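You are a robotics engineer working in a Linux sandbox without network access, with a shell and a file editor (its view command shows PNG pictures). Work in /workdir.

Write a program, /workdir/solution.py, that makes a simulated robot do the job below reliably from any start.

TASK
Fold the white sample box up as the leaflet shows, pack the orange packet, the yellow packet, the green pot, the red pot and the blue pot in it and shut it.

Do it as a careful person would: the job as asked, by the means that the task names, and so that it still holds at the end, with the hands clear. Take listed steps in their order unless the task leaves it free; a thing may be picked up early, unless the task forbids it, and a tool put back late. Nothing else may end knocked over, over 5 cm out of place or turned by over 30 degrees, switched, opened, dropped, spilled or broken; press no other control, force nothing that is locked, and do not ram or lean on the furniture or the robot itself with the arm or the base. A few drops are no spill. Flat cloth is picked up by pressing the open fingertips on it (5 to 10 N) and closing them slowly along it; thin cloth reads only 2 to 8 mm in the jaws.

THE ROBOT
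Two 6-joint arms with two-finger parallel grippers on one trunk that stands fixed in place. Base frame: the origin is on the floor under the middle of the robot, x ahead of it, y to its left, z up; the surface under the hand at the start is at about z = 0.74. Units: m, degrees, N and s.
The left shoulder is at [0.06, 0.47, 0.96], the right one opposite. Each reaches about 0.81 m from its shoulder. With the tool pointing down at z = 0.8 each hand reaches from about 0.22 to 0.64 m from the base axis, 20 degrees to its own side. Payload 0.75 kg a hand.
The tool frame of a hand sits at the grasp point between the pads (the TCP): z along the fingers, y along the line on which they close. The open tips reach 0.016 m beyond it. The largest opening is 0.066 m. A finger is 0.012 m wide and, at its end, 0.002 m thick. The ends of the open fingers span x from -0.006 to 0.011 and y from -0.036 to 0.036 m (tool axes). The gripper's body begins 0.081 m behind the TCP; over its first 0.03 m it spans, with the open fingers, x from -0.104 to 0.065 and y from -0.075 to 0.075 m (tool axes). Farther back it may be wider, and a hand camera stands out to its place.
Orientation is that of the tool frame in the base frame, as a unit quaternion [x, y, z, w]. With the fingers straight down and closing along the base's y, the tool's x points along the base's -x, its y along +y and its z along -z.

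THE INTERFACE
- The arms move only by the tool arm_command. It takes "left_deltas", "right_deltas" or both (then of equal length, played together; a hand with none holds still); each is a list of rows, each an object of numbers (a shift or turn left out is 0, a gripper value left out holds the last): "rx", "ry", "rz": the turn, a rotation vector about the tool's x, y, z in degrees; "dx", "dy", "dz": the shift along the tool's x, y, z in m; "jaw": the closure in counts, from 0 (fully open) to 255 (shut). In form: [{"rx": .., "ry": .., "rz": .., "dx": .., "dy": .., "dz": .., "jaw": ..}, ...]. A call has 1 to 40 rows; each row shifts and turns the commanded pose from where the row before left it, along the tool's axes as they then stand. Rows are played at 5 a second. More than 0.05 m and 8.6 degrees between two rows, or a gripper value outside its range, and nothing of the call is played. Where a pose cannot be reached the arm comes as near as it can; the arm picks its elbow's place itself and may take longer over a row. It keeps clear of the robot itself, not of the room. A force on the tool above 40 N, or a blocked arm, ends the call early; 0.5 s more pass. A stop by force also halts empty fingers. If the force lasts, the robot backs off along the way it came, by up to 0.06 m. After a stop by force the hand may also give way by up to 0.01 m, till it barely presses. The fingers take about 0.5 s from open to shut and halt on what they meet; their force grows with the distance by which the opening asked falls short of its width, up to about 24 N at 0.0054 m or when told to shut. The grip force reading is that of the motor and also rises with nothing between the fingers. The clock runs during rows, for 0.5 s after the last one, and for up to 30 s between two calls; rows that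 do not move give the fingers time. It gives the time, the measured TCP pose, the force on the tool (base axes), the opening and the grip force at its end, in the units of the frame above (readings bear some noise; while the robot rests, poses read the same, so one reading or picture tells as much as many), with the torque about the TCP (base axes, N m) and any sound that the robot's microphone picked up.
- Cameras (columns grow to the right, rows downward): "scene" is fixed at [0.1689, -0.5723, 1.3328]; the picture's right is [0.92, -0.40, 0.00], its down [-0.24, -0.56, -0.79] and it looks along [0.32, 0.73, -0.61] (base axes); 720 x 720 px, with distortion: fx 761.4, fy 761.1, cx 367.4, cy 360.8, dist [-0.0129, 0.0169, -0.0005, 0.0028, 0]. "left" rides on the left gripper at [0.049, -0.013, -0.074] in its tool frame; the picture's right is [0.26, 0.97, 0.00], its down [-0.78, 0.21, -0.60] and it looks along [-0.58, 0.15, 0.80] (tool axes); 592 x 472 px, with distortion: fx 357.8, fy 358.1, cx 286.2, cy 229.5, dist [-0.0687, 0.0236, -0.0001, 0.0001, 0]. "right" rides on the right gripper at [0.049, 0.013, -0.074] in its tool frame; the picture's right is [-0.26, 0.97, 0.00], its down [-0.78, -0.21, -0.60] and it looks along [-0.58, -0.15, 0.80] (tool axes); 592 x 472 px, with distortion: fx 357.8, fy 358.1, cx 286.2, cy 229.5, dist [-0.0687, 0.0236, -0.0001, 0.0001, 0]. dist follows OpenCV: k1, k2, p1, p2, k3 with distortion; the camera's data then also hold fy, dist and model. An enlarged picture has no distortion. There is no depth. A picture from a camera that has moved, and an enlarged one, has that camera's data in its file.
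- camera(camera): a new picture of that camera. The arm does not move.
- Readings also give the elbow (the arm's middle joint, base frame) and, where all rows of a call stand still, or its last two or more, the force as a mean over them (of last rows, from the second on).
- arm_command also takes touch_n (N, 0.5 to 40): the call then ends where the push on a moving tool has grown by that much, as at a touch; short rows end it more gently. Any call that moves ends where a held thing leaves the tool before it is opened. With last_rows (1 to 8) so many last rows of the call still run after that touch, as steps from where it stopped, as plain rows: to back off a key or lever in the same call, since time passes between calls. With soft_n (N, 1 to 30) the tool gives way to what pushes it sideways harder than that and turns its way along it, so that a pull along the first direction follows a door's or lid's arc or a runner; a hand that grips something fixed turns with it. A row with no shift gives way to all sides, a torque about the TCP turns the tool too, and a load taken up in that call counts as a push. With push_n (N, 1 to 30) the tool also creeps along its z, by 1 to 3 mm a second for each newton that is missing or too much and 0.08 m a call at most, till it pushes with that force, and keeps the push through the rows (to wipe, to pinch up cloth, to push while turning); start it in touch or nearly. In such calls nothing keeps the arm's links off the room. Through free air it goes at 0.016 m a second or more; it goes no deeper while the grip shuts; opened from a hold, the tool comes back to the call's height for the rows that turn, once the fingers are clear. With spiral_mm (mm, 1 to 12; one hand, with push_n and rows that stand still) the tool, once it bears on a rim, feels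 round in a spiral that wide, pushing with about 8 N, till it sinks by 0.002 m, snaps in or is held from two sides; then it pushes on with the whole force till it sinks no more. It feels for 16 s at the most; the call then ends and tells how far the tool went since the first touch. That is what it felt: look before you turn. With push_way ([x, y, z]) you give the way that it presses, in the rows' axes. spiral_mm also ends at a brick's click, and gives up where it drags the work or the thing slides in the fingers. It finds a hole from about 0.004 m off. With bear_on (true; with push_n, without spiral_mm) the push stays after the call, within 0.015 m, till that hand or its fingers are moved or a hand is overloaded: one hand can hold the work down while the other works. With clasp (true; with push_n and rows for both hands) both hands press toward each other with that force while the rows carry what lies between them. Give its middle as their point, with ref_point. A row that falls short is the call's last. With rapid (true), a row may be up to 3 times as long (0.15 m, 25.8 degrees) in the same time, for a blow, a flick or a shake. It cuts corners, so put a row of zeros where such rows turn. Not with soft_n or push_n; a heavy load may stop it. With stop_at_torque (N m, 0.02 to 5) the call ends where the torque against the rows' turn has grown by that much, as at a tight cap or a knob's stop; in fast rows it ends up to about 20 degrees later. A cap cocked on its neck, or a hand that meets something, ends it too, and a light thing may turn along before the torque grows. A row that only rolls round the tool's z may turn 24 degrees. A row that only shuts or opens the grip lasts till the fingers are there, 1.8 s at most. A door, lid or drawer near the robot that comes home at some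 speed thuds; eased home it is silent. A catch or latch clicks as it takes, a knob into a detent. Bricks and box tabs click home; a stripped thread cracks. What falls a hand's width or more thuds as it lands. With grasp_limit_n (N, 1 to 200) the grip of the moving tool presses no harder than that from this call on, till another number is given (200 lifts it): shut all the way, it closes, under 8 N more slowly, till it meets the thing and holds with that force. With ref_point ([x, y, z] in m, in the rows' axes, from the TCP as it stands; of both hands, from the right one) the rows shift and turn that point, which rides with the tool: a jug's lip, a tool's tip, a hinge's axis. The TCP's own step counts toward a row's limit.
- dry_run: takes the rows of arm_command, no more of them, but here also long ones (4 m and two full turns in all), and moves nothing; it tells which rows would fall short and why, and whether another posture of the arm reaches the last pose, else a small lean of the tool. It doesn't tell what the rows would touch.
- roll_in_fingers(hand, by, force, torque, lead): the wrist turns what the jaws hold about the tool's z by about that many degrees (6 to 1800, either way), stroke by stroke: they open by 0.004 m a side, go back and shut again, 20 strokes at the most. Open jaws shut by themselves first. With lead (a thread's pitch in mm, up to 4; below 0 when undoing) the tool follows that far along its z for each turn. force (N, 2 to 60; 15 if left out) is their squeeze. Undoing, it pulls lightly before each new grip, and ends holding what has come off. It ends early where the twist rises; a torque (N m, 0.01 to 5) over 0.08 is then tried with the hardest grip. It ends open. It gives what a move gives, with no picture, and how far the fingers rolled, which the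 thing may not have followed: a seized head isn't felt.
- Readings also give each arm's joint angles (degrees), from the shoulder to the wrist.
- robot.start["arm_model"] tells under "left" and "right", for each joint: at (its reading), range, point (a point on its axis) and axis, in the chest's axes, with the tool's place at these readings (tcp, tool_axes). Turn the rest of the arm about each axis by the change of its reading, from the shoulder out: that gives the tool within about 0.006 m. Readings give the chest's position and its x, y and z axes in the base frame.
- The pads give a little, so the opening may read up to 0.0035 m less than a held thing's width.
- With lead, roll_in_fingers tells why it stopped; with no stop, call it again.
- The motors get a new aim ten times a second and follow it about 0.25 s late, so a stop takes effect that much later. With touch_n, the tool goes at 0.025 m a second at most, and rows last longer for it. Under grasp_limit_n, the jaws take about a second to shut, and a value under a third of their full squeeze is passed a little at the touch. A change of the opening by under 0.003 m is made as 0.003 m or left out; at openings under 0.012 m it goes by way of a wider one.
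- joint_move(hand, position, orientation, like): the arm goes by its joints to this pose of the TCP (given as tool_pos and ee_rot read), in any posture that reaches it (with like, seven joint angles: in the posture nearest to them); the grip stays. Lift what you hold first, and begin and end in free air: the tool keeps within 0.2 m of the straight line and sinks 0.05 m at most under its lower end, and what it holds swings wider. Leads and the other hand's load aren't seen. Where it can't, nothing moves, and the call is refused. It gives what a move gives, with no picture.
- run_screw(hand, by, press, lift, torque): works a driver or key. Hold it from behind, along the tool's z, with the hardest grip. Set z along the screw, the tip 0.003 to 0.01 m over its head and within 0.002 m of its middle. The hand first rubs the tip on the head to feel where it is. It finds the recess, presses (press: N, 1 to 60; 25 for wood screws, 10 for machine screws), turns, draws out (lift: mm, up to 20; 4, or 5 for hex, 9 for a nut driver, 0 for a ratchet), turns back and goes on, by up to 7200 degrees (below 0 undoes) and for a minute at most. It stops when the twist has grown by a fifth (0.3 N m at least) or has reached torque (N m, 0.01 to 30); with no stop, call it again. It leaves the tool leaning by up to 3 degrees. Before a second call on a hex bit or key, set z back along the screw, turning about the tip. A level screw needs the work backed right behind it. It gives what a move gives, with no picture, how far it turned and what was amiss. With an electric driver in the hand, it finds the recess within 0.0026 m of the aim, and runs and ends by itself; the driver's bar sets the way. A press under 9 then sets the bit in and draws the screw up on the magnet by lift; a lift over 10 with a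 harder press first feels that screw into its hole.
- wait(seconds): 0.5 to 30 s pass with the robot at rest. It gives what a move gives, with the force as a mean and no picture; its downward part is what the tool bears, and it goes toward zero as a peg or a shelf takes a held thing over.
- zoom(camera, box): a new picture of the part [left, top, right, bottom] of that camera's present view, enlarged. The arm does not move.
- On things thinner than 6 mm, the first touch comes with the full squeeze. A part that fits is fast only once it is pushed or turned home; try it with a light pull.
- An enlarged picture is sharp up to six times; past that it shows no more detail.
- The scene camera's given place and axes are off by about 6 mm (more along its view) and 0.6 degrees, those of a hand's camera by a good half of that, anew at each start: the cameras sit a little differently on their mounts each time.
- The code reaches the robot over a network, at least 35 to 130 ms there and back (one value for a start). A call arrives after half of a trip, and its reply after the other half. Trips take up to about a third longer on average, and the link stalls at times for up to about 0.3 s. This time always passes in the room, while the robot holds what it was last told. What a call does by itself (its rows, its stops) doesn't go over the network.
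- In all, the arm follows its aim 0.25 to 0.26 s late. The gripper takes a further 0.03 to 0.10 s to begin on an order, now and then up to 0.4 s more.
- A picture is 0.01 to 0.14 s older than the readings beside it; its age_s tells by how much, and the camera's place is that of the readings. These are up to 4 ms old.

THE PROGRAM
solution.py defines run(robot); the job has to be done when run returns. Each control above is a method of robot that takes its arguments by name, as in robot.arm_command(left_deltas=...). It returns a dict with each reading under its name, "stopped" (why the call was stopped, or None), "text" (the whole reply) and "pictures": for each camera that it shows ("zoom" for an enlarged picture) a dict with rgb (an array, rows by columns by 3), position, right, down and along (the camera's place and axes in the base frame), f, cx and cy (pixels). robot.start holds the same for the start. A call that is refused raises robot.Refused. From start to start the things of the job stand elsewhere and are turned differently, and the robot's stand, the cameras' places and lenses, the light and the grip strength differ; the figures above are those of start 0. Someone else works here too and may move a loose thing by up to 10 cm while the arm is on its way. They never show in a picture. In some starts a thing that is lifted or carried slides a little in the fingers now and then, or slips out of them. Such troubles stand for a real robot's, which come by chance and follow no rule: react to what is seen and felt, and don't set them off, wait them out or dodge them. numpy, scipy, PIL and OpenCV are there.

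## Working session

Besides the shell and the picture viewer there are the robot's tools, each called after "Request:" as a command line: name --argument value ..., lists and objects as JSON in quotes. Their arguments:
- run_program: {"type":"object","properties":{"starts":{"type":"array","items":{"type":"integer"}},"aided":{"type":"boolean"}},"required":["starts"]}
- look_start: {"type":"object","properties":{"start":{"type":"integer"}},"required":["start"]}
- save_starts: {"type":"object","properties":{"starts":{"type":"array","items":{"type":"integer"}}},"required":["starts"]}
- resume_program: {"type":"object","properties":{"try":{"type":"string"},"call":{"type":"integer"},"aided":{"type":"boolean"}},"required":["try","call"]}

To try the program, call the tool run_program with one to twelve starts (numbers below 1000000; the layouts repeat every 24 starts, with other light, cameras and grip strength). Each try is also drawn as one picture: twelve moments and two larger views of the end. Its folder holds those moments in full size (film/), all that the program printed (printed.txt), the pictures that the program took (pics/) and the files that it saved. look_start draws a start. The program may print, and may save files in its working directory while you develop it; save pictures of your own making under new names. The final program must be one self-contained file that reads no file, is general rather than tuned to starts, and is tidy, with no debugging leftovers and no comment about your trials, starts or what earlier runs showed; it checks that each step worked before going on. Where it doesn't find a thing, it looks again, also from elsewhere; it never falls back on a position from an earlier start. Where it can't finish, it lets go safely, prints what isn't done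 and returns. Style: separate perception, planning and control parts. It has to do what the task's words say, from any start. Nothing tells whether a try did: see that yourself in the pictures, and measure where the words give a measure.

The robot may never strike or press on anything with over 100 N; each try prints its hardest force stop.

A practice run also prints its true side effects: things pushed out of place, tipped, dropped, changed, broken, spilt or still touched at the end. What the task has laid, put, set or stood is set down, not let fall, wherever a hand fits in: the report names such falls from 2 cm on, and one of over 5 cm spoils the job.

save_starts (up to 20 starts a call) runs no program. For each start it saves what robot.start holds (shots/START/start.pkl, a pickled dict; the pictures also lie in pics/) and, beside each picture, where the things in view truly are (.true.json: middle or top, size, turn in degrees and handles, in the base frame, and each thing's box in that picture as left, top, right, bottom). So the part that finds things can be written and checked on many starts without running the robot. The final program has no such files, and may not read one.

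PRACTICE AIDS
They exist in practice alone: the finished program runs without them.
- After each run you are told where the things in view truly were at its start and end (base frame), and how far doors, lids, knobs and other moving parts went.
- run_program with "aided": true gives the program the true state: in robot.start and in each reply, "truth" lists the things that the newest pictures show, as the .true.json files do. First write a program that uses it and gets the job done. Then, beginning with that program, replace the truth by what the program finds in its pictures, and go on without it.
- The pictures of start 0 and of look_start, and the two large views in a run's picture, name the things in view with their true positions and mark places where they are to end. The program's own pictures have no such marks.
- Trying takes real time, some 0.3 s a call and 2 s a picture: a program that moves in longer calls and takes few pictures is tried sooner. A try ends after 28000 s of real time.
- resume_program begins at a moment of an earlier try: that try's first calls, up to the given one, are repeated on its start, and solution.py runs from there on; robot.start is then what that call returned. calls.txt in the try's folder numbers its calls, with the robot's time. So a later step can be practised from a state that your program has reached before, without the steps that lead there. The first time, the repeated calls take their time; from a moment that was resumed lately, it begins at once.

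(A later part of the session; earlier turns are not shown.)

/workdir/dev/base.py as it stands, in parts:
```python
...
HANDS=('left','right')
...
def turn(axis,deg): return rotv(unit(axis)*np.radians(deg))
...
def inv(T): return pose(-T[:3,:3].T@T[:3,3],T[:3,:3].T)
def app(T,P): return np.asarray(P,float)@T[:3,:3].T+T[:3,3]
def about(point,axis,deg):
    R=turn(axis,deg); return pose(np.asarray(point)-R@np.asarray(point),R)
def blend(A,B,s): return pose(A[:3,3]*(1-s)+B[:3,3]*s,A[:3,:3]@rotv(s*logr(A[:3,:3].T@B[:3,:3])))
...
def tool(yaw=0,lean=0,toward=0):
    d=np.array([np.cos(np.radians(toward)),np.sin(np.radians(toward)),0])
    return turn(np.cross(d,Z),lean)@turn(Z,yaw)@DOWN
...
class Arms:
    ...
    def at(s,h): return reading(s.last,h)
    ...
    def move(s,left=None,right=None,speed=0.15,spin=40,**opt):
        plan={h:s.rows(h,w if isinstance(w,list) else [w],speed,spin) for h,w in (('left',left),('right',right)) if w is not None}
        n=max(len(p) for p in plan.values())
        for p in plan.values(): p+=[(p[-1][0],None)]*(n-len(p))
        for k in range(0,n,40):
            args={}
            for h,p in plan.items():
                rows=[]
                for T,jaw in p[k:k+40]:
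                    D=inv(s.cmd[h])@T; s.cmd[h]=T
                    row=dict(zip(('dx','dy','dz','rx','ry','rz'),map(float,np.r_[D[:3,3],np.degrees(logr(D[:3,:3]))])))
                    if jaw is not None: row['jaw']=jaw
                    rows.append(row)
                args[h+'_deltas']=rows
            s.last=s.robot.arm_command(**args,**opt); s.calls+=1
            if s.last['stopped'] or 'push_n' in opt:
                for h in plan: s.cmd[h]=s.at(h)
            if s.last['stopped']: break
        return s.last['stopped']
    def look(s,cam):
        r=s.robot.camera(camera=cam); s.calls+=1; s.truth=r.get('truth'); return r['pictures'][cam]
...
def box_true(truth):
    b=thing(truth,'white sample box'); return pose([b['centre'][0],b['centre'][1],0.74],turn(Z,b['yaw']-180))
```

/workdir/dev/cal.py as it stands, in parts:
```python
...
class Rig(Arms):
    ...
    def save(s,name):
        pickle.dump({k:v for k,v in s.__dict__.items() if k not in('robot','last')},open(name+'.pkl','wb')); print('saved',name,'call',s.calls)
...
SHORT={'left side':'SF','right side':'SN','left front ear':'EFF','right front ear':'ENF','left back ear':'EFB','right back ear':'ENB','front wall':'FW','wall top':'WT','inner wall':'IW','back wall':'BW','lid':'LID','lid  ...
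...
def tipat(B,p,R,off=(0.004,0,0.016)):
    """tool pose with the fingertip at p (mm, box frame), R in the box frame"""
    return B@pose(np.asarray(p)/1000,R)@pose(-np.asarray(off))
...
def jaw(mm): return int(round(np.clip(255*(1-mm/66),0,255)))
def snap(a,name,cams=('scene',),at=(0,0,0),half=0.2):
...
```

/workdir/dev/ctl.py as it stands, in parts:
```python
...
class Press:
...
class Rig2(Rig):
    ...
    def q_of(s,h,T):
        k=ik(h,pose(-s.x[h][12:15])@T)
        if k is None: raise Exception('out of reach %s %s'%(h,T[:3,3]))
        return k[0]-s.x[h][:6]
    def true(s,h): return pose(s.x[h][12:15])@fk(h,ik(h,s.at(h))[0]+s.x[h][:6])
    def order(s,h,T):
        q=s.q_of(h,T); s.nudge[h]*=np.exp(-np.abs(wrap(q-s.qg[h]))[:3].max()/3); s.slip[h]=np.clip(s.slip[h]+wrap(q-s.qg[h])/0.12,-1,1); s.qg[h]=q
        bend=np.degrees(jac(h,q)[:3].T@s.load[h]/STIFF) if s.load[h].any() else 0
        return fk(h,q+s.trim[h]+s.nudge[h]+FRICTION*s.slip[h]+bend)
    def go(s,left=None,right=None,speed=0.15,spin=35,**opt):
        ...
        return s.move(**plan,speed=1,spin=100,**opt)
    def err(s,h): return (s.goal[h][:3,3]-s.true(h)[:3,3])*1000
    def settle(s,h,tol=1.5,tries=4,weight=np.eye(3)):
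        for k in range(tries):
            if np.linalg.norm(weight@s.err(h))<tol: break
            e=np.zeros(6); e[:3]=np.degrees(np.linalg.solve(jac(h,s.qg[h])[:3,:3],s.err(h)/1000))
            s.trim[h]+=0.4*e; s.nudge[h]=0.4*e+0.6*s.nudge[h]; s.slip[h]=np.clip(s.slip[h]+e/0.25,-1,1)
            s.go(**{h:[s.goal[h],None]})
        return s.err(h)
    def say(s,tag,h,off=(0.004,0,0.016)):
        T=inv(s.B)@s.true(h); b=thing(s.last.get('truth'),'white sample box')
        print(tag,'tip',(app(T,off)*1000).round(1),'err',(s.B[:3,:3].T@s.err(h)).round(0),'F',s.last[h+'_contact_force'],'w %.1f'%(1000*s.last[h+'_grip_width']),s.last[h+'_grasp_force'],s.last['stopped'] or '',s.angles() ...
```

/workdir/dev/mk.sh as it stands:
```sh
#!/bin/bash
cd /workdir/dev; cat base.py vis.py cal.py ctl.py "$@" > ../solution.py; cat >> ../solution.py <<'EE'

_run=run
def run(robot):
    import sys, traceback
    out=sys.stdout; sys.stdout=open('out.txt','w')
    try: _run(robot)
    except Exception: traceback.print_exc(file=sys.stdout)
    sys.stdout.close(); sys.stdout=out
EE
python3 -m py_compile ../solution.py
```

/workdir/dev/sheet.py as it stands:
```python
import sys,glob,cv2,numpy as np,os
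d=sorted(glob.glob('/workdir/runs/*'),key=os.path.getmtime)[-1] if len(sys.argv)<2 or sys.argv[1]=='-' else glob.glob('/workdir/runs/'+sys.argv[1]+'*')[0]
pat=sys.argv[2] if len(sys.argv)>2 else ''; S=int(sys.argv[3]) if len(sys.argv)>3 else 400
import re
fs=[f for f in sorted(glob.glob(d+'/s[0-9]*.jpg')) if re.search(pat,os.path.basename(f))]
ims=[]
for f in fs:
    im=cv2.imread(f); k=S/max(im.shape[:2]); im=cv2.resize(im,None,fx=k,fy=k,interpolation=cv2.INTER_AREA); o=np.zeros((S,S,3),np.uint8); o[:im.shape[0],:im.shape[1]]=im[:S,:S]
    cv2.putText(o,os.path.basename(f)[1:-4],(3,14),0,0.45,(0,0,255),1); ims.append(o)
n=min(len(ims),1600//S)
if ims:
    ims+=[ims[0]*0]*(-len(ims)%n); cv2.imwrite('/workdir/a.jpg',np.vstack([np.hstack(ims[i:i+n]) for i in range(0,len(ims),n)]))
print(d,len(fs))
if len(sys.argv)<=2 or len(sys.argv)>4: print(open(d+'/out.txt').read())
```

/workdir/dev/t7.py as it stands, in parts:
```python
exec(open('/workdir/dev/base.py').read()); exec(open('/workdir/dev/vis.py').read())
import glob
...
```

View /workdir/a.jpg

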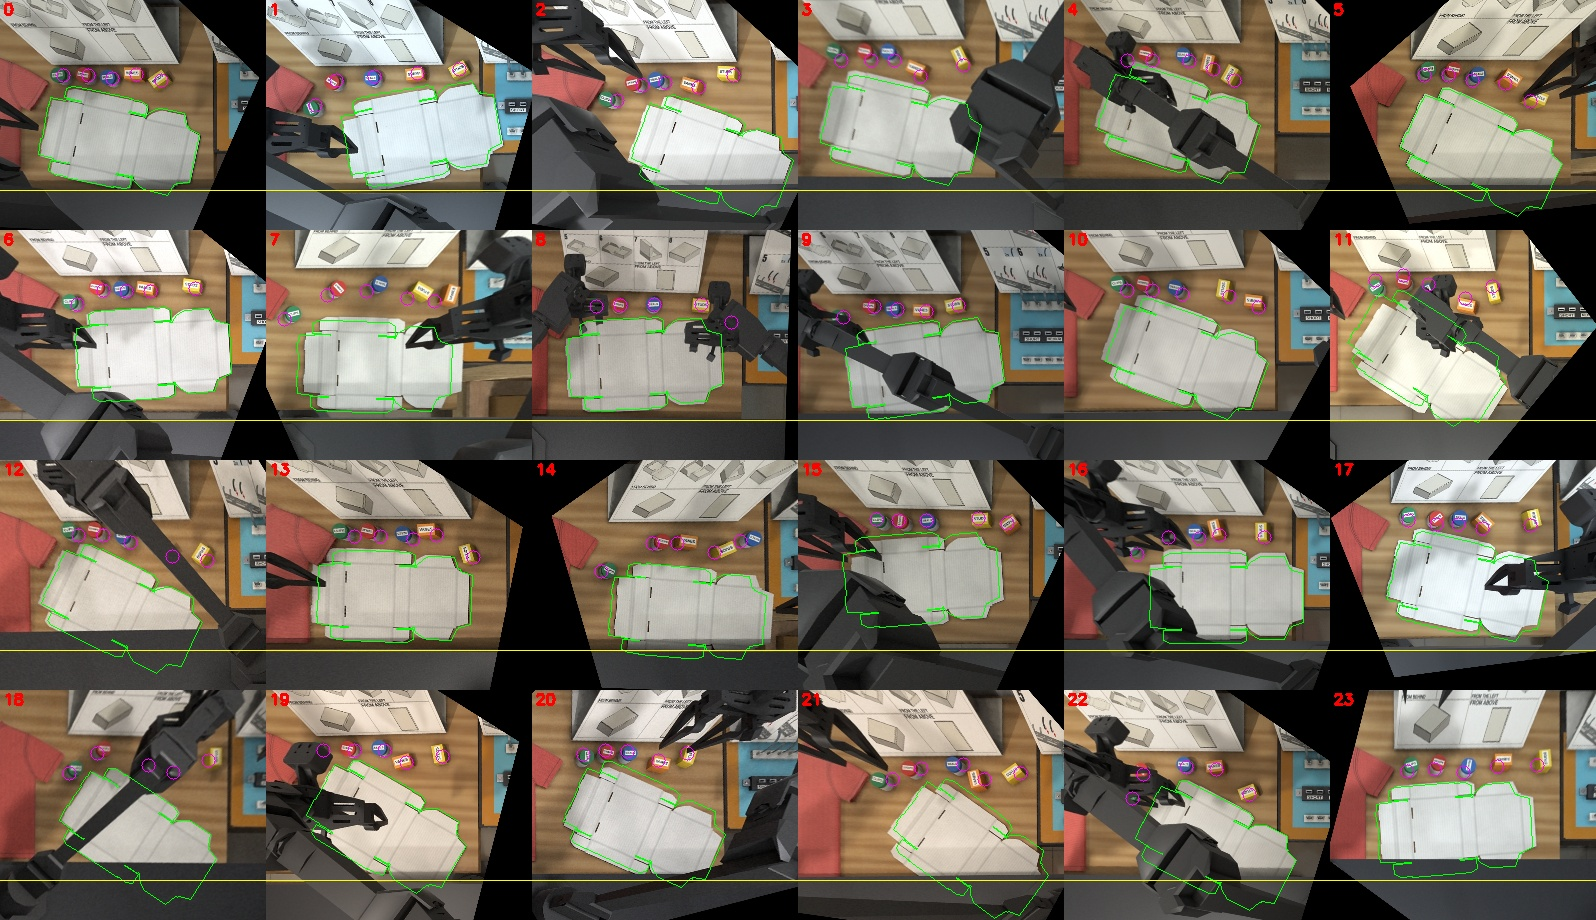

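```bash
cd /workdir; cat > dev/e10.py <<'E'
def ang(a,n):
    for t in a.last['truth']:
        if SHORT.get(t['name'][17:])==n: return t['now']
def run(robot):
    a=Rig2(robot,'/workdir/runs/017_start6/end.pkl'); h='left'; a.look('scene'); a.B=box_true(a.truth)
    def P(u,z,roll,w): return tipat(a.B,[u,45,z],turn(Y,roll)@tool(-90),(0.004,w/2000,0.016))
    def idle(n=1):
        a.last=robot.wait(seconds=n); a.calls+=1
    for k in range(2):
        a.go(left=[P(-88,60,0,66),0,P(-88,10,0,66),None]); a.settle(h)
        a.go(left=[P(-88,3,0,66),Press(0,0,-9),Press(0,0,-18),None],speed=0.03); a.say('press',h,(0.004,.033,0.016))
        a.go(left=[jaw(10),None,None,None,None,None],grasp_limit_n=10); w=a.last['left_grip_width']*1000; a.say('close',h,(0.004,w/2000,0.016))
        for roll in (10,20,30,40):
            ub=app(inv(a.B)@a.true(h),[0.004,w/2000,0.016])[0]*1000
            a.go(left=[P(ub,3,roll,w)],spin=15); w=a.last['left_grip_width']*1000; a.say('roll%d'%roll,h,(0.004,w/2000,0.016))
        idle(6); a.say('6s',h)
        a.go(left=[Press(0,0,0),0,None,None]); a.say('open',h)
        a.go(left=[P(-80,60,roll,66),None]); a.say('away',h); a.B=box_true(a.last['truth'])
    for top in (100,120,135):
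        th=ang(a,'SN'); r0=min(0,max(-25,th-90))
        def F(roll,z=0): return about(app(a.B,[-0.1015,0,0.0015]),a.B[:3,1],roll)@tipat(a.B,[-101.5,45,12+z],tool(-90))
        a.go(left=[P(-88,70,r0,66),P(-92,22,r0,66),None]); a.say('hover',h); snap(a,'h',('left',))
        for w in (50,35,20,0):
            a.go(left=[blend(P(-92,22,r0,66),F(r0),1-w/66),jaw(w),None,None],grasp_limit_n=15); a.say('w%d'%w,h)
        for roll in np.linspace(r0,top-90,5)[1:]:
            a.go(left=[F(roll)],spin=20); a.say('roll%d'%roll,h)
        snap(a,'t',('left',))
        a.go(left=[F(0),0,None,None]); a.say('open',h)
        a.go(left=[F(0,70)]); a.say('away',h); a.B=box_true(a.last['truth'])
    a.save('end')
E
dev/mk.sh e10.py
```

```text
(no output)
```

Request:
resume_program --try "017_start6" --call 77 --aided true

```text
start 6: the program ran to its end; ended at 246 s after 65 calls; force stops 0; side effects: none; picture: runs/018_start6/film.png
truly, at the start (base frame, m): white sample box middle [0.389, 0.011, 0.741], turned -177.0 degrees; orange packet middle [0.598, -0.048, 0.75], turned -99.0 degrees; white sample box inside top [0.389, 0.01, 0.743], turned -177.0 degrees; yellow packet middle [0.607, -0.196, 0.75], turned -97.0 degrees; green pot middle [0.554, 0.194, 0.75], turned -89.0 degrees; red pot middle [0.6, 0.108, 0.75], turned -102.0 degrees; blue pot middle [0.596, 0.031, 0.75], turned -80.0 degrees; white sample box wall top middle [0.382, 0.144, 0.741], turned to -0.0 degrees (shut 90.0, open 0.0); white sample box inner wall middle [0.38, 0.171, 0.741], turned to 0.0 degrees (shut 90.0, open 0.0); white sample box front wall middle [0.383, 0.117, 0.741], turned to -0.0 degrees (shut 90.0, open 0.0); white sample box right front ear middle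 [0.258, 0.112, 0.741], turned to -0.0 degrees (shut 90.0, open 0.0); white sample box back wall middle [0.395, -0.094, 0.741], turned to -0.0 degrees (shut 90.0, open 0.0); white sample box right back ear middle [0.27, -0.101, 0.741], turned to 0.0 degrees (shut 90.0, open 0.0); white sample box lid middle [0.401, -0.195, 0.741], turned to 0.0 degrees (shut 90.0, open 0.0); white sample box right lid wing middle [0.286, -0.204, 0.741], turned to 0.0 degrees (shut 90.0, open 0.0); white sample box right side middle [0.264, 0.004, 0.741], turned to 0.0 degrees (shut 90.0, open 0.0)
truly, at the end (base frame, m): white sample box middle [0.39, -0.012, 0.742], turned -178.0 degrees; yellow packet middle [0.607, -0.196, 0.75], turned -97.0 degrees; green pot middle [0.554, 0.194, 0.75], turned -89.0 degrees; red pot middle [0.6, 0.108, 0.75], turned -102.0 degrees; white sample box right side middle [0.281, -0.015, 0.764], turned to 72.1 degrees (shut 90.0, open 0.0); white sample box right front ear middle [0.278, 0.093, 0.764], turned to 0.0 degrees (shut 90.0, open 0.0); white sample box front wall middle [0.387, 0.094, 0.742], turned to 0.1 degrees (shut 90.0, open 0.0); white sample box wall top middle [0.386, 0.121, 0.742], turned to -0.0 degrees (shut 90.0, open 0.0); white sample box inner wall middle [0.385, 0.148, 0.742], turned to -0.0 degrees (shut 90.0, open 0.0); white sample box back wall middle [0.392, -0.118, 0.742], turned to -0.0 degrees (shut 90.0, open 0.0); white sample box left front ear middle [0.512, 0.099, 0.742], turned to 0.1 degrees (shut 90.0, open 0.0); white sample box right lid wing middle [0.28, -0.224, 0.742], turned to 0.0 degrees (shut 90.0, open 0.0); white sample box lid middle [0.395, -0.218, 0.741], turned to 0.0 degrees (shut 90.0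, open 0.0); upright grey clip middle [0.425, -0.41, 0.753], turned -90.0 degrees; upright grey clip middle [0.425, -0.446, 0.753], turned -90.0 degrees; white sample box lid flap middle [0.397, -0.314, 0.742], turned to 0.0 degrees (shut 90.0, open 0.0)
truly, parts that move: white sample box wall top turns from 90 (shut) to 0 (open) degrees: -0 at the start, -0 to -0 on the way, -0 at the end; white sample box inner wall turns from 90 (shut) to 0 (open) degrees: 0 at the start, 0 to 0 on the way, -0 at the end; white sample box front wall turns from 90 (shut) to 0 (open) degrees: -0 at the start, -0 to 0.1 on the way, 0.1 at the end; white sample box right front ear turns from 90 (shut) to 0 (open) degrees: -0 at the start, -0 to -0 on the way, 0 at the end; white sample box back wall turns from 90 (shut) to 0 (open) degrees: -0 at the start, -0.2 to 0.4 on the way, -0 at the end; white sample box right back ear turns from 90 (shut) to 0 (open) degrees: 0 at the start, 0 to 0 on the way, 0 at the end; white sample box lid turns from 90 (shut) to 0 (open) degrees: 0 at the start, -0.1 to 0 on the way, 0 at the end; white sample box right lid wing turns from 90 (shut) to 0 (open) degrees: 0 at the start, 0 to 0 on the way, 0 at the end
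```

```bash
cd /workdir; python3 dev/sheet.py
```

```text
/workdir/runs/018_start6 6
press tip [-86.7  45.8   2.4] err [-1. -1.  1.] F [-1.7, 0.6, 22.5] w 66.0 0.1  SN=18 ([0.396, 0.007, 0.741], -177.0, 0) 
close tip [-88.1  46.4   2.3] err [-6. -2.  1.] F [2.4, -2.6, 21.9] w 54.0 9.2  SN=18 ([0.395, 0.007, 0.741], -177.0, 0) 
roll10 tip [-88.4  46.4   2.6] err [ 0. -2.  1.] F [-2.7, 4.3, 21.6] w 52.8 9.1  SN=31 ([0.395, 0.007, 0.741], -177.0, 0) 
roll20 tip [-88.2  46.5   3.1] err [-0. -2.  1.] F [-5.6, 7.9, 23.6] w 51.3 9.6  SN=43 ([0.395, 0.007, 0.741], -177.0, 0) 
roll30 tip [-90.9  46.6   3.5] err [ 2. -2.  1.] F [-5.7, 5.9, 23.4] w 47.4 7.9  SN=54 ([0.395, 0.007, 0.741], -177.0, 0) 
roll40 tip [-92.5  47.    3.6] err [ 2. -2.  0.] F [-7.4, 8.2, 27.3] w 45.0 7.9  SN=64 ([0.395, 0.007, 0.741], -177.0, 0) 
6s tip [-110.6   47.1   17.5] err [ 2. -2.  1.] F [-7.1, 6.6, 27.3] w 44.4 8.9  SN=63 ([0.396, 0.007, 0.742], -176.0, 0) 
open tip [-113.8   40.5   25. ] err [ 5.  5. -7.] F [-6.0, 6.2, 9.1] w 65.1 0.1  SN=34 ([0.402, 0.002, 0.742], -176.0, 0) 
away tip [-105.3   42.5   79.2] err [-0.  3.  2.] F [-0.9, -0.3, -1.9] w 66.0 0.1  SN=34 ([0.402, 0.002, 0.742], -176.0, 0) 
press tip [-87.9  45.7   2.6] err [ 0. -1.  1.] F [0.3, -1.8, 20.3] w 66.0 0.1  SN=34 ([0.402, 0.002, 0.741], -176.0, 0) 
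close tip [-96.   49.    2.6] err [-12.  -4.   1.] F [5.4, -3.0, 16.5] w 24.6 7.0  SN=60 ([0.399, 0.003, 0.741], -176.0, 0) 
roll10 tip [-96.8  49.1   2.9] err [-4. -4.  1.] F [-2.1, 5.8, 21.2] w 13.2 2.3  SN=83 ([0.398, 0.004, 0.741], -176.0, 0) 
roll20 tip [-96.8  48.9   3.1] err [-1. -3.  1.] F [-5.6, 8.2, 24.0] w 9.6 0.1  SN=97 ([0.398, 0.003, 0.741], -176.0, 0) 
roll30 tip [-96.5  48.9   3.4] err [-0. -3. -0.] F [-6.7, 8.6, 25.1] w 9.0 0.1  SN=107 ([0.398, 0.003, 0.741], -176.0, 0) 
roll40 tip [-96.3  48.7   3.5] err [-0. -3. -0.] F [-7.8, 10.2, 27.9] w 8.1 0.1  SN=117 ([0.398, 0.003, 0.741], -176.0, 0) 
6s tip [-99.2  48.5   6. ] err [-0. -3. -0.] F [-6.6, 8.5, 27.5] w 8.1 0.0  SN=117 ([0.398, 0.003, 0.741], -176.0, 0) 
open tip [-106.8   37.4   24.1] err [  7.   8. -18.] F [-2.9, 4.7, 21.9] w 63.0 0.1  SN=68 ([0.411, -0.006, 0.742], -176.0, 0) 
away tip [-106.    45.5   77.7] err [ 1. -0.  4.] F [6.2, -7.1, -2.4] w 66.0 0.2  SN=68 ([0.411, -0.005, 0.742], -177.0, 0) 
hover tip [-118.5   46.    17.7] err [-4. -1. -8.] F [1.4, -1.2, 3.5] w 66.0 0.1  SN=68 ([0.411, -0.005, 0.742], -177.0, 0) 
w50 tip [-116.5   43.4   16.4] err [-2.  2. -6.] F [-0.6, 3.6, 0.3] w 50.1 0.1  SN=68 ([0.411, -0.005, 0.742], -177.0, 0) 
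w35 tip [-113.3   42.8   16.7] err [-1.  2. -6.] F [-0.2, 1.9, 0.4] w 35.1 0.1  SN=68 ([0.411, -0.005, 0.742], -177.0, 0) 
w20 tip [-109.3   41.6   17.7] err [-1.  3. -7.] F [-1.1, 3.5, 2.0] w 20.1 0.0  SN=68 ([0.411, -0.005, 0.742], -177.0, 0) 
w0 tip [-102.9   42.5   18.1] err [-2.  2. -7.] F [-1.6, 3.6, 0.7] w 2.1 17.4  SN=68 ([0.412, -0.005, 0.742], -177.0, 0) 
roll-13 tip [-101.3   42.    19.2] err [-2.  3. -7.] F [-1.6, 4.4, 1.3] w 2.1 17.9  SN=75 ([0.412, -0.005, 0.742], -177.0, 0) 
roll-5 tip [-100.8   43.5   20.1] err [-2.  1. -8.] F [-2.5, 5.0, 0.6] w 2.1 17.4  SN=83 ([0.41, -0.004, 0.742], -177.0, 0) 
roll2 tip [-99.   42.7  20.5] err [-2.  2. -8.] F [-2.9, 4.6, 0.8] w 2.1 17.5  SN=91 ([0.409, -0.006, 0.742], -177.0, 0) 
roll10 tip [-97.7  42.5  19.8] err [-2.  3. -8.] F [-3.7, 4.1, 1.4] w 2.1 17.8  SN=98 ([0.408, -0.006, 0.742], -177.0, 0) 
open tip [-99.9  44.6  18.1] err [-1.  0. -6.] F [2.4, -3.5, -2.1] w 66.0 0.1  SN=68 ([0.408, -0.006, 0.742], -178.0, 0) 
away tip [-102.1   42.7   84.4] err [ 1.  2. -2.] F [1.3, -0.2, -2.7] w 66.0 0.1  SN=68 ([0.408, -0.006, 0.742], -178.0, 0) 
hover tip [-120.6   44.2   26.4] err [ -2.   1. -17.] F [0.6, 0.0, 1.2] w 66.0 0.1  SN=68 ([0.408, -0.006, 0.742], -178.0, 0) 
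w50 tip [-116.3   42.7   27.7] err [ -2.   2. -18.] F [-0.7, 1.0, 0.7] w 50.1 0.0  SN=68 ([0.408, -0.006, 0.742], -178.0, 0) 
w35 tip [-112.9   43.2   28.3] err [ -1.   2. -18.] F [-0.5, 0.4, 2.1] w 35.4 0.0  SN=68 ([0.408, -0.006, 0.742], -178.0, 0) 
w20 tip [-109.1   42.9   28.1] err [ -1.   2. -17.] F [-1.7, 4.4, 1.1] w 20.4 0.0  SN=68 ([0.408, -0.006, 0.742], -178.0, 0) 
w0 tip [-103.9   42.2   28.2] err [ -1.   3. -17.] F [-1.2, 2.6, 0.9] w 2.1 17.8  SN=68 ([0.412, -0.009, 0.742], -178.0, 0) 
roll-8 tip [-99.8  43.1  29.5] err [ -3.   2. -18.] F [-1.1, 3.8, 2.7] w 2.1 17.3  SN=80 ([0.41, -0.008, 0.742], -179.0, 0) 
roll4 tip [-97.8  43.3  30.1] err [ -3.   2. -18.] F [-2.3, 3.5, 0.2] w 2.1 17.3  SN=92 ([0.406, -0.008, 0.742], -178.0, 0) 
roll17 tip [-94.7  42.7  29.4] err [ -4.   2. -18.] F [-2.5, 4.6, 2.4] w 2.1 17.2  SN=105 ([0.403, -0.008, 0.742], -178.0, 0) 
roll30 tip [-94.1  41.6  28.2] err [ -2.   3. -18.] F [-4.0, 6.7, 0.7] w 2.4 16.4  SN=118 ([0.398, -0.009, 0.742], -178.0, 0) 
open tip [-99.9  44.6  23.9] err [ -2.   1. -12.] F [2.2, -3.2, -2.7] w 65.4 0.0  SN=69 ([0.401, -0.01, 0.742], -178.0, 0) 
away tip [-100.7   45.3   95. ] err [ -1.  -0. -13.] F [-0.5, 0.2, -1.6] w 65.4 0.0  SN=69 ([0.401, -0.01, 0.742], -178.0, 0) 
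hover tip [-119.8   44.2   37.5] err [ -3.   1. -28.] F [-0.1, 0.0, 1.3] w 65.4 0.1  SN=69 ([0.401, -0.01, 0.742], -178.0, 0) 
w50 tip [-116.5   42.8   37.8] err [ -2.   2. -28.] F [-1.9, 4.4, 1.4] w 49.8 0.0  SN=69 ([0.401, -0.01, 0.742], -178.0, 0) 
w35 tip [-113.8   42.6   37.4] err [ -1.   2. -27.] F [-1.4, 3.7, 1.1] w 35.1 0.0  SN=69 ([0.401, -0.01, 0.742], -178.0, 0) 
w20 tip [-110.    43.4   37.4] err [ -1.   2. -26.] F [0.1, 1.9, 1.6] w 20.1 0.1  SN=69 ([0.401, -0.01, 0.742], -178.0, 0) 
w0 tip [-104.8   41.3   38.6] err [ -0.   4. -27.] F [-0.5, 0.0, 1.7] w 2.1 17.8  SN=68 ([0.408, -0.011, 0.742], -179.0, 0) 
roll-4 tip [-98.7  42.8  41.1] err [ -3.   2. -29.] F [-0.9, 3.9, 1.5] w 2.1 17.7  SN=83 ([0.404, -0.009, 0.742], -179.0, 0) 
roll11 tip [-94.2  41.4  41.3] err [ -5.   4. -30.] F [-1.8, 4.4, 2.5] w 2.4 16.8  SN=97 ([0.399, -0.009, 0.741], -178.0, 0) 
roll28 tip [-91.8  42.4  38.3] err [ -4.   3. -28.] F [-2.7, 6.4, 2.0] w 2.4 17.2  SN=114 ([0.39, -0.009, 0.742], -178.0, 0) 
roll45 tip [-91.9  41.5  34.8] err [ -2.   3. -26.] F [-5.6, 6.1, 2.3] w 2.4 17.0  SN=130 ([0.381, -0.01, 0.743], -178.0, 1) 
open tip [-100.4   44.1   35.8] err [ -1.   1. -24.] F [2.2, -6.0, -2.3] w 65.7 0.1  SN=72 ([0.39, -0.012, 0.742], -178.0, 0) 
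away tip [-100.5   43.6  106.1] err [ -1.   2. -24.] F [-0.2, -0.5, -3.0] w 65.7 0.1  SN=72 ([0.39, -0.012, 0.742], -178.0, 0) 
saved end call 142
```

```bash
cd /workdir; python3 - <<'E'
s=open('dev/base.py').read()
s=s.replace("s.last=s.robot.arm_command(**args,**opt); s.calls+=1","s.last=s.robot.arm_command(**args,**opt); s.calls+=1\n            extra=[l for l in s.last['text'].split('\\n') if not l.startswith(('t:','left_','right_','chest'))]\n            if extra: print('   TEXT',s.calls,extra)")
open('dev/base.py','w').write(s)
E
cat > dev/e11.py <<'E'
def ang(a,n):
    for t in a.last['truth']:
        if SHORT.get(t['name'][17:])==n: return t['now']
def run(robot):
    a=Rig2(robot,'/workdir/runs/018_start6/end.pkl'); h='left'; a.look('scene'); a.B=box_true(a.truth)
    for g in HANDS: a.cmd[g]=a.at(g); a.trim[g]=np.array([0,-0.45,-0.2,0.1,0.1,-0.1]); a.goal[g]=a.true(g)
    def P(u,z,roll,w): return tipat(a.B,[u,45,z],turn(Y,roll)@tool(-90),(0.004,w/2000,0.016))
    def idle(n=1):
        a.last=robot.wait(seconds=n); a.calls+=1
    for top,hold,r in ((135,15,12),(145,0.5,25),(145,15,25)):
        def F(roll,z=0): return about(app(a.B,[-0.1015,0,0.0015]),a.B[:3,1],roll)@tipat(a.B,[-101.5,55,r+z],tool(-90))
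        a.go(left=[F(0,60),F(0),None]); a.settle(h); a.say('hover',h)
        a.go(left=[jaw(0),None,None,None],grasp_limit_n=15); a.say('w',h)
        a.go(left=[F(x) for x in np.linspace(0,top-90,8)],spin=20); a.say('top',h)
        idle(hold); a.say('held',h)
        a.go(left=[F(x) for x in np.linspace(top-90,0,8)]+[0,None,None]); a.say('open',h)
        a.go(left=[F(0,60)]); a.say('away',h); idle(10); a.say('10s',h); a.B=box_true(a.last['truth'])
    a.go(left=[P(-88,70,-22,66),None]); a.say('lean',h); a.go(left=[P(-92,22,-22,66),None]); a.say('lean',h)
    a.go(left=[F(0,60)]); a.say('away',h)
    a.save('end')
E
dev/mk.sh e11.py
```

```text
(no output)
```

Request:
resume_program --try "018_start6" --call 142 --aided true

```text
start 6: the program ran to its end; ended at 362 s after 30 calls; force stops 0; side effects: none; picture: runs/019_start6/film.png
truly, at the start (base frame, m): white sample box middle [0.389, 0.011, 0.741], turned -177.0 degrees; orange packet middle [0.598, -0.048, 0.75], turned -99.0 degrees; white sample box inside top [0.389, 0.01, 0.743], turned -177.0 degrees; yellow packet middle [0.607, -0.196, 0.75], turned -97.0 degrees; green pot middle [0.554, 0.194, 0.75], turned -89.0 degrees; red pot middle [0.6, 0.108, 0.75], turned -102.0 degrees; blue pot middle [0.596, 0.031, 0.75], turned -80.0 degrees; white sample box wall top middle [0.382, 0.144, 0.741], turned to -0.0 degrees (shut 90.0, open 0.0); white sample box inner wall middle [0.38, 0.171, 0.741], turned to 0.0 degrees (shut 90.0, open 0.0); white sample box front wall middle [0.383, 0.117, 0.741], turned to -0.0 degrees (shut 90.0, open 0.0); white sample box right front ear middle [0.258, 0.112, 0.741], turned to -0.0 degrees (shut 90.0, open 0.0); white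 sample box back wall middle [0.395, -0.094, 0.741], turned to -0.0 degrees (shut 90.0, open 0.0); white sample box right back ear middle [0.27, -0.101, 0.741], turned to 0.0 degrees (shut 90.0, open 0.0); white sample box lid middle [0.401, -0.195, 0.741], turned to 0.0 degrees (shut 90.0, open 0.0); white sample box right lid wing middle [0.286, -0.204, 0.741], turned to 0.0 degrees (shut 90.0, open 0.0); white sample box right side middle [0.264, 0.004, 0.741], turned to 0.0 degrees (shut 90.0, open 0.0)
truly, at the end (base frame, m): white sample box middle [0.383, -0.016, 0.742], turned -177.0 degrees; yellow packet middle [0.607, -0.196, 0.75], turned -97.0 degrees; green pot middle [0.554, 0.194, 0.75], turned -89.0 degrees; red pot middle [0.6, 0.108, 0.75], turned -102.0 degrees; white sample box right side middle [0.277, -0.022, 0.765], turned to 80.1 degrees (shut 90.0, open 0.0); white sample box right front ear middle [0.271, 0.086, 0.765], turned to -0.7 degrees (shut 90.0, open 0.0); white sample box right back ear middle [0.283, -0.127, 0.765], turned to -0.7 degrees (shut 90.0, open 0.0); white sample box front wall middle [0.377, 0.09, 0.742], turned to 0.3 degrees (shut 90.0, open 0.0); white sample box wall top middle [0.375, 0.117, 0.742], turned to -0.0 degrees (shut 90.0, open 0.0); white sample box inner wall middle [0.374, 0.144, 0.742], turned to -0.0 degrees (shut 90.0, open 0.0); white sample box back wall middle [0.389, -0.121, 0.742], turned to -0.0 degrees (shut 90.0, open 0.0); white sample box left front ear middle [0.502, 0.099, 0.742], turned to 0.7 degrees (shut 90.0, open 0.0); upright grey clip middle [0.425, -0.41, 0.753], turned -90.0 degrees; white sample box right lid wing middle [0.28, -0.231, 0.742], turned to 0.0 degrees (shut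 90.0, open 0.0); upright grey clip middle [0.425, -0.446, 0.753], turned -90.0 degrees; white sample box lid flap middle [0.401, -0.317, 0.742], turned to -0.0 degrees (shut 90.0, open 0.0)
truly, parts that move: white sample box wall top turns from 90 (shut) to 0 (open) degrees: -0 at the start, -0 to -0 on the way, -0 at the end; white sample box inner wall turns from 90 (shut) to 0 (open) degrees: 0 at the start, 0 to 0 on the way, -0 at the end; white sample box front wall turns from 90 (shut) to 0 (open) degrees: -0 at the start, -0 to 0.3 on the way, 0.3 at the end; white sample box right front ear turns from 90 (shut) to 0 (open) degrees: -0 at the start, -0.7 to -0 on the way, -0.7 at the end; white sample box back wall turns from 90 (shut) to 0 (open) degrees: -0 at the start, -0.5 to 0.4 on the way, -0 at the end; white sample box right back ear turns from 90 (shut) to 0 (open) degrees: 0 at the start, -0.7 to 0 on the way, -0.7 at the end; white sample box lid turns from 90 (shut) to 0 (open) degrees: 0 at the start, -0.2 to 0 on the way, 0 at the end; white sample box right lid wing turns from 90 (shut) to 0 (open) degrees: 0 at the start, 0 to 0.1 on the way, 0 at the end
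```

```bash
cd /workdir; python3 dev/sheet.py
```

```text
/workdir/runs/019_start6 0
   TEXT 144 ["left joints allow a turn about the tool's z of: [140.0, -200.0]"]
   TEXT 145 ["left joints allow a turn about the tool's z of: [140.0, -200.0]"]
   TEXT 146 ["left joints allow a turn about the tool's z of: [140.0, -200.0]"]
   TEXT 147 ["left joints allow a turn about the tool's z of: [140.0, -200.0]"]
hover tip [-101.1   54.5   13. ] err [-0.  0. -1.] F [0.5, -2.0, 0.2] w 65.7 0.1  SN=72 ([0.39, -0.012, 0.742], -178.0, 0) 
   TEXT 148 ["left joints allow a turn about the tool's z of: [140.0, -200.0]"]
w tip [-99.4  56.2  12.6] err [-2. -1. -1.] F [-1.7, 2.0, 0.8] w 2.4 12.8  SN=89 ([0.388, -0.01, 0.742], -178.0, 0) 
   TEXT 149 ["left joints allow a turn about the tool's z of: [130.0, -220.0]"]
top tip [-91.2  49.8  16.1] err [-3.  5. -7.] F [-5.8, 6.0, 1.2] w 2.4 13.1  SN=131 ([0.388, -0.017, 0.745], -178.0, 2) 
held tip [-90.8  49.4  16.2] err [-3.  5. -7.] F [-3.8, 3.9, 1.2] w 2.4 13.5  SN=131 ([0.389, -0.017, 0.745], -178.0, 2) 
   TEXT 151 ["left joints allow a turn about the tool's z of: [140.0, -200.0]"]
open tip [-99.4  53.8  17.3] err [-2.  1. -5.] F [3.0, -5.2, -1.9] w 65.7 0.1  SN=77 ([0.388, -0.013, 0.742], -178.0, 0) 
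   TEXT 152 ["left joints allow a turn about the tool's z of: [140.0, -200.0]"]
away tip [-99.6  54.1  79.3] err [-2.  1. -7.] F [0.0, -0.6, -2.6] w 65.7 0.0  SN=77 ([0.388, -0.013, 0.742], -178.0, 0) 
10s tip [-99.7  52.7  83.2] err [ -2.   2. -11.] F [0.9, -1.7, -1.4] w 65.7 0.1  SN=77 ([0.388, -0.013, 0.742], -178.0, 0) 
   TEXT 154 ["left joints allow a turn about the tool's z of: [150.0, -200.0]"]
   TEXT 155 ["left joints allow a turn about the tool's z of: [140.0, -200.0]"]
hover tip [-101.6   55.6   24.1] err [ 0. -0.  1.] F [-2.6, 4.1, 0.8] w 65.7 0.0  SN=77 ([0.388, -0.013, 0.742], -178.0, 0) 
   TEXT 156 ["left joints allow a turn about the tool's z of: [140.0, -200.0]"]
w tip [-99.5  55.1  23.8] err [-2.  0.  1.] F [-2.0, 3.9, 1.9] w 2.1 17.2  SN=90 ([0.386, -0.012, 0.742], -178.0, 0) 
   TEXT 157 ['left hand out of reach, approached as far as the arm can: row 14 (row 14: joint 2 at its end (1 is at the shoulder); short by 0.004 m and 4.0 degrees)', "left joints allow a turn about the tool's z of: [130.0, -220.0]"]
top tip [-84.4  52.6  22.2] err [ 4.  2. -9.] F [-5.7, 6.2, 1.6] w 2.1 16.8  SN=134 ([0.385, -0.015, 0.744], -178.0, 1) 
held tip [-84.5  52.4  22.3] err [ 4.  3. -9.] F [-5.5, 6.4, 1.4] w 2.1 17.6  SN=134 ([0.385, -0.015, 0.744], -178.0, 1) 
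   TEXT 159 ["left joints allow a turn about the tool's z of: [160.0, -190.0]"]
open tip [-104.4   51.8   26.4] err [ 5.  3. -1.] F [1.8, -3.7, -1.9] w 66.0 0.1  SN=79 ([0.385, -0.015, 0.742], -177.0, 0) 
   TEXT 160 ["left joints allow a turn about the tool's z of: [150.0, -190.0]"]
away tip [-110.1   51.    87. ] err [11.  4. -2.] F [0.9, 0.0, -2.7] w 66.0 0.0  SN=79 ([0.385, -0.015, 0.742], -177.0, 0) 
10s tip [-110.    49.3   90.9] err [11.  6. -6.] F [0.9, -0.9, -1.9] w 66.0 0.1  SN=79 ([0.385, -0.015, 0.742], -177.0, 0) 
   TEXT 162 ["left joints allow a turn about the tool's z of: [160.0, -190.0]"]
   TEXT 163 ["left joints allow a turn about the tool's z of: [160.0, -190.0]"]
hover tip [-99.3  55.4  26.2] err [-0. -0. -1.] F [-0.9, 2.3, 1.4] w 66.0 0.1  SN=79 ([0.385, -0.015, 0.742], -177.0, 0) 
   TEXT 164 ["left joints allow a turn about the tool's z of: [160.0, -190.0]"]
w tip [-97.7  54.4  25.5] err [-2.  1. -0.] F [0.2, 2.4, 3.5] w 2.1 16.7  SN=81 ([0.388, -0.014, 0.742], -177.0, 0) 
   TEXT 165 ["left joints allow a turn about the tool's z of: [130.0, -210.0]"]
top tip [-81.7  53.2  20.7] err [ 1.  2. -8.] F [-5.3, 5.7, 2.4] w 2.1 16.9  SN=135 ([0.383, -0.015, 0.742], -177.0, 0) 
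held tip [-81.7  53.   20.4] err [ 1.  2. -7.] F [-1.8, 1.8, 0.9] w 2.4 17.8  SN=135 ([0.383, -0.015, 0.742], -177.0, 0) 
   TEXT 167 ["left joints allow a turn about the tool's z of: [160.0, -190.0]"]
open tip [-101.6   52.3   26. ] err [ 2.  3. -1.] F [1.9, -2.5, -3.1] w 65.7 0.1  SN=80 ([0.383, -0.016, 0.742], -177.0, 0) 
   TEXT 168 ["left joints allow a turn about the tool's z of: [160.0, -190.0]"]
away tip [-109.5   50.9   86.9] err [10.  4. -2.] F [0.9, 0.7, -1.7] w 65.7 0.0  SN=80 ([0.383, -0.016, 0.742], -177.0, 0) 
10s tip [-109.4   49.7   90.8] err [10.  5. -6.] F [-0.7, -0.6, -1.8] w 65.7 0.0  SN=80 ([0.383, -0.016, 0.742], -177.0, 0) 
   TEXT 170 ["left hand out of reach, approached as far as the arm can: row 4 (row 4: the arm would meet the robot's body; short by 0.007 m and 4.0 degrees)", "left joints allow a turn about the tool's z of: [10.0, 0.0]"]
lean tip [-118.3   42.    64. ] err [ 1.  3. -6.] F [1.5, -0.1, 2.2] w 65.7 0.1  SN=80 ([0.383, -0.016, 0.742], -177.0, 0) 
   TEXT 171 ["left hand out of reach, approached as far as the arm can: row 1 (row 1: the arm would meet the robot's body; short by 0.025 m and 0.0 degrees)", "left joints allow a turn about the tool's z of: [10.0, 0.0]"]
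lean tip [-117.6   42.3   63.4] err [ -4.   3. -53.] F [-1.1, -0.1, 1.6] w 65.7 0.0  SN=80 ([0.383, -0.016, 0.742], -177.0, 0) 
   TEXT 172 ["left joints allow a turn about the tool's z of: [150.0, -190.0]"]
away tip [-104.2   49.7  139.9] err [  4.   5. -55.] F [0.2, -0.3, -1.6] w 65.7 0.1  SN=80 ([0.383, -0.016, 0.742], -177.0, 0) 
saved end call 172
```

```bash
cd /workdir; python3 - <<'E'
s=open('dev/base.py').read()
s=s.replace("if not l.startswith(('t:','left_','right_','chest'))]","if not l.startswith(('t:','left_','right_','chest')) and 'joints allow' not in l]")
s=s.replace("            if s.last['stopped']: break","            if 'out of reach' in s.last['text']:\n                for h in plan:\n                    if h+' hand out of reach' in s.last['text']: s.resync(h)\n                return 'reach'\n            if s.last['stopped']: break")
open('dev/base.py','w').write(s)
s=open('dev/ctl.py').read()
s=s.replace("    def err(s,h)","""    def resync(s,h):
        s.goal[h]=s.true(h); s.qg[h]=s.q_of(h,s.goal[h]); s.cmd[h]=s.order(h,s.goal[h])
    def idle(s,n=1): s.last=s.robot.wait(seconds=n); s.calls+=1
    def ang(s,n):
        for t in s.last['truth']:
            if SHORT.get(t['name'][17:])==n: return t['now']
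    def err(s,h)""")
open('dev/ctl.py','w').write(s)
E
cat > dev/e12.py <<'E'
def run(robot):
    a=Rig2(robot,'/workdir/runs/019_start6/end.pkl'); h='left'; a.look('scene'); a.B=box_true(a.truth)
    for g in HANDS: a.trim[g]=np.array([0,-0.45,-0.2,0.1,0.1,-0.1]); a.resync(g)
    def P(u,z,roll,w): return tipat(a.B,[u,45,z],turn(Y,roll)@tool(-90),(0.004,w/2000,0.016))
    for top,hold in ((150,0.5),(165,0.5),(178,0.5),(178,15)):
        sB=52; ub=-101.5+sB
        a.go(left=[P(ub-15,70,15,66),P(ub-12,25,15,66),P(ub,10,15,66),None]); a.settle(h); a.say('hover',h)
        a.go(left=[P(ub,3,15,66),Press(0,0,-8),Press(0,0,-14),None],speed=0.03); a.say('press',h,(0.004,.033,0.016))
        for th in [x for x in (95,110,125,140,150,165,178) if x<=top]:
            t=np.radians(th); r=35; d=np.array([sB+r*np.cos(t)+1.5*np.sin(t),r*np.sin(t)-1.5*np.cos(t)-1.5]); w=np.hypot(*d); roll=np.degrees(np.arctan2(d[1],d[0]))
            a.go(left=[blend(a.goal[h],P(ub,3,roll,w),0.5),jaw(w),P(ub,3,roll,w)],spin=20,grasp_limit_n=200); a.say('th%d w%.0f roll%.0f'%(th,w,roll),h,(0.004,w/2000,0.016))
        a.idle(hold); snap(a,'t',('left',))
        a.go(left=[Press(0,0,0),P(ub,25,30,w),0,P(ub-10,50,30,66),P(ub-10,70,15,66)]); a.say('away',h); a.idle(2); a.say('2s',h); a.B=box_true(a.last['truth'])
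    a.save('end')
E
dev/mk.sh e12.py
```

```text
(no output)
```

Request:
resume_program --try "019_start6" --call 172 --aided true

```text
start 6: the program ran to its end; ended at 388 s after 19 calls; force stops 0; side effects: sample box is still touched; sample box right side is still touched; picture: runs/020_start6/film.png
truly, at the start (base frame, m): white sample box middle [0.389, 0.011, 0.741], turned -177.0 degrees; orange packet middle [0.598, -0.048, 0.75], turned -99.0 degrees; white sample box inside top [0.389, 0.01, 0.743], turned -177.0 degrees; yellow packet middle [0.607, -0.196, 0.75], turned -97.0 degrees; green pot middle [0.554, 0.194, 0.75], turned -89.0 degrees; red pot middle [0.6, 0.108, 0.75], turned -102.0 degrees; blue pot middle [0.596, 0.031, 0.75], turned -80.0 degrees; white sample box wall top middle [0.382, 0.144, 0.741], turned to -0.0 degrees (shut 90.0, open 0.0); white sample box inner wall middle [0.38, 0.171, 0.741], turned to 0.0 degrees (shut 90.0, open 0.0); white sample box front wall middle [0.383, 0.117, 0.741], turned to -0.0 degrees (shut 90.0, open 0.0); white sample box right front ear middle [0.258, 0.112, 0.741], turned to -0.0 degrees (shut 90.0, open 0.0); white sample box back wall middle [0.395, -0.094, 0.741], turned to -0.0 degrees (shut 90.0, open 0.0); white sample box right back ear middle [0.27, -0.101, 0.741], turned to 0.0 degrees (shut 90.0, open 0.0); white sample box lid middle [0.401, -0.195, 0.741], turned to 0.0 degrees (shut 90.0, open 0.0); white sample box right lid wing middle [0.286, -0.204, 0.741], turned to 0.0 degrees (shut 90.0, open 0.0); white sample box right side middle [0.264, 0.004, 0.741], turned to 0.0 degrees (shut 90.0, open 0.0)
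truly, at the end (base frame, m): white sample box middle [0.407, -0.019, 0.741], turned 180.0 degrees; yellow packet middle [0.607, -0.196, 0.75], turned -97.0 degrees; green pot middle [0.554, 0.194, 0.75], turned -89.0 degrees; red pot middle [0.6, 0.108, 0.75], turned -102.0 degrees; white sample box right side middle [0.309, -0.018, 0.765], turned to 97.7 degrees (shut 90.0, open 0.0); white sample box right front ear middle [0.309, 0.089, 0.765], turned to -0.9 degrees (shut 90.0, open 0.0); white sample box front wall middle [0.408, 0.087, 0.742], turned to 0.0 degrees (shut 90.0, open 0.0); white sample box wall top middle [0.408, 0.115, 0.742], turned to 0.0 degrees (shut 90.0, open 0.0); white sample box inner wall middle [0.408, 0.141, 0.742], turned to -0.0 degrees (shut 90.0, open 0.0); white sample box right back ear middle [0.308, -0.123, 0.765], turned to -0.9 degrees (shut 90.0, open 0.0); white sample box back wall middle [0.407, -0.124, 0.742], turned to 0.0 degrees (shut 90.0, open 0.0); white sample box left front ear middle [0.533, 0.088, 0.742], turned to 0.7 degrees (shut 90.0, open 0.0); white sample box right lid wing middle [0.291, -0.227, 0.742], turned to 0.0 degrees (shut 90.0, open 0.0); white sample box lid middle [0.406, -0.225, 0.742], turned to -0.0 degrees (shut 90.0, open 0.0); upright grey clip middle [0.425, -0.41, 0.753], turned -90.0 degrees; upright grey clip middle [0.425, -0.446, 0.753], turned -90.0 degrees
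truly, parts that move: white sample box wall top turns from 90 (shut) to 0 (open) degrees: -0 at the start, -0 to -0 on the way, 0 at the end; white sample box inner wall turns from 90 (shut) to 0 (open) degrees: 0 at the start, 0 to 0 on the way, -0 at the end; white sample box front wall turns from 90 (shut) to 0 (open) degrees: -0 at the start, -0 to 0.3 on the way, 0 at the end; white sample box right front ear turns from 90 (shut) to 0 (open) degrees: -0 at the start, -0.9 to -0 on the way, -0.9 at the end; white sample box back wall turns from 90 (shut) to 0 (open) degrees: -0 at the start, -0.5 to -0 on the way, 0 at the end; white sample box right back ear turns from 90 (shut) to 0 (open) degrees: 0 at the start, -0.9 to 0 on the way, -0.9 at the end; white sample box lid turns from 90 (shut) to 0 (open) degrees: 0 at the start, -0.2 to 0 on the way, -0 at the end; white sample box right lid wing turns from 90 (shut) to 0 (open) degrees: 0 at the start, 0 to 0.1 on the way, 0 at the end
```

```bash
cd /workdir; python3 dev/sheet.py
```

```text
/workdir/runs/020_start6 1
hover tip [-81.7  44.4  18.9] err [ 0.  1. -0.] F [-3.1, 4.7, 2.5] w 65.7 0.0  SN=80 SF=1 ([0.383, -0.016, 0.742], -177.0, 0) 
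press tip [-47.8  43.2   3. ] err [-1.  1.  0.] F [1.1, -3.1, 17.1] w 65.1 0.1  SN=80 SF=1 ([0.383, -0.016, 0.741], -177.0, 0) 
th95 w61 roll34 tip [-47.7  43.5   3.1] err [-1.  1.  0.] F [-2.7, 1.5, 19.1] w 58.8 0.1  SN=99 SF=1 ([0.383, -0.015, 0.741], -177.0, 0) 
th110 w52 roll38 tip [-49.   43.9   3.1] err [0. 1. 0.] F [-4.7, 3.3, 22.1] w 50.1 0.0  SN=110 SF=1 ([0.383, -0.015, 0.741], -177.0, 0) 
th125 w43 roll40 tip [-50.1  44.1   3.2] err [2. 1. 0.] F [-3.5, 2.5, 21.6] w 41.7 0.1  SN=121 SF=1 ([0.383, -0.015, 0.741], -177.0, 0) 
th140 w34 roll40 tip [-53.1  45.    3.4] err [ 4. -0. -0.] F [-3.7, 1.8, 20.5] w 33.3 0.1  SN=130 SF=1 ([0.382, -0.015, 0.741], -177.0, 0) 
th150 w28 roll38 tip [-59.6  45.1   3.4] err [10.  0. -0.] F [-1.3, -1.5, 15.9] w 27.0 0.0  SN=133 ENF=-1 ENB=-1 SF=1 ([0.383, -0.015, 0.741], -177.0, 0) 
away tip [-96.3  46.2  75.2] err [ 5. -1.  3.] F [4.3, -6.1, -1.0] w 65.7 0.1  SN=80 ENF=-1 ENB=-1 ([0.407, -0.019, 0.742], 180.0, 0) 
2s tip [-95.6  47.   75.3] err [ 4. -2.  3.] F [4.3, -5.2, -1.0] w 65.7 0.1  SN=80 ENF=-1 ENB=-1 ([0.407, -0.019, 0.742], 180.0, 0) 
hover tip [-81.5  44.   18. ] err [0. 1. 1.] F [-3.7, 3.8, 1.3] w 65.7 0.0  SN=80 ENF=-1 ENB=-1 ([0.407, -0.019, 0.742], 180.0, 0) 
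press tip [-47.5  44.8   2.9] err [-1.  0.  1.] F [-3.0, 2.7, 19.7] w 64.5 0.1  SN=80 ENF=-1 ENB=-1 ([0.407, -0.019, 0.741], 180.0, 0) 
th95 w61 roll34 tip [-47.8  44.8   3. ] err [-1.  0.  1.] F [-3.3, 2.1, 20.3] w 59.4 0.1  SN=98 ENF=-1 ENB=-1 ([0.407, -0.019, 0.741], 180.0, 0) 
   TEXT 191 ['left hand out of reach, approached as far as the arm can: row 1 (row 1: joint 2 at its end (1 is at the shoulder); short by 0.003 m and 1.0 degrees)']
th110 w52 roll38 tip [-51.2  44.8   5.2] err [0. 0. 0.] F [-2.8, 0.0, 20.3] w 59.4 0.0  SN=98 ENF=-1 ENB=-1 ([0.407, -0.019, 0.741], 180.0, 0) 
Traceback (most recent call last):
  File "solution.py", line 294, in run
    try: _run(robot)
         ~~~~^^^^^^^
  File "solution.py", line 285, in run
    a.go(left=[blend(a.goal[h],P(ub,3,roll,w),0.5),jaw(w),P(ub,3,roll,w)],spin=20,grasp_limit_n=200); a.say('th%d w%.0f roll%.0f'%(th,w,roll),h,(0.004,w/2000,0.016))
    ~~~~^^^^^^^^^^^^^^^^^^^^^^^^^^^^^^^^^^^^^^^^^^^^^^^^^^^^^^^^^^^^^^^^^^^^^^^^^^^^^^^^^^^^^^^^^^^^
  File "solution.py", line 253, in go
    out+=[s.order(h,blend(A,w,(k+1)/n)) for k in range(n)]; s.goal[h]=w
          ~~~~~~~^^^^^^^^^^^^^^^^^^^^^^
  File "solution.py", line 241, in order
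    q=s.q_of(h,T); s.nudge[h]*=np.exp(-np.abs(wrap(q-s.qg[h]))[:3].max()/3); s.slip[h]=np.clip(s.slip[h]+wrap(q-s.qg[h])/0.12,-1,1); s.qg[h]=q
  File "solution.py", line 237, in q_of
    if k is None: raise Exception('out of reach %s %s'%(h,T[:3,3]))
                  ^^^^^^^^^^^^^^^^^^^^^^^^^^^^^^^^^^^^^^^^^^^^^^^^^
Exception: out of reach left [0.349 0.022 0.77 ]
```

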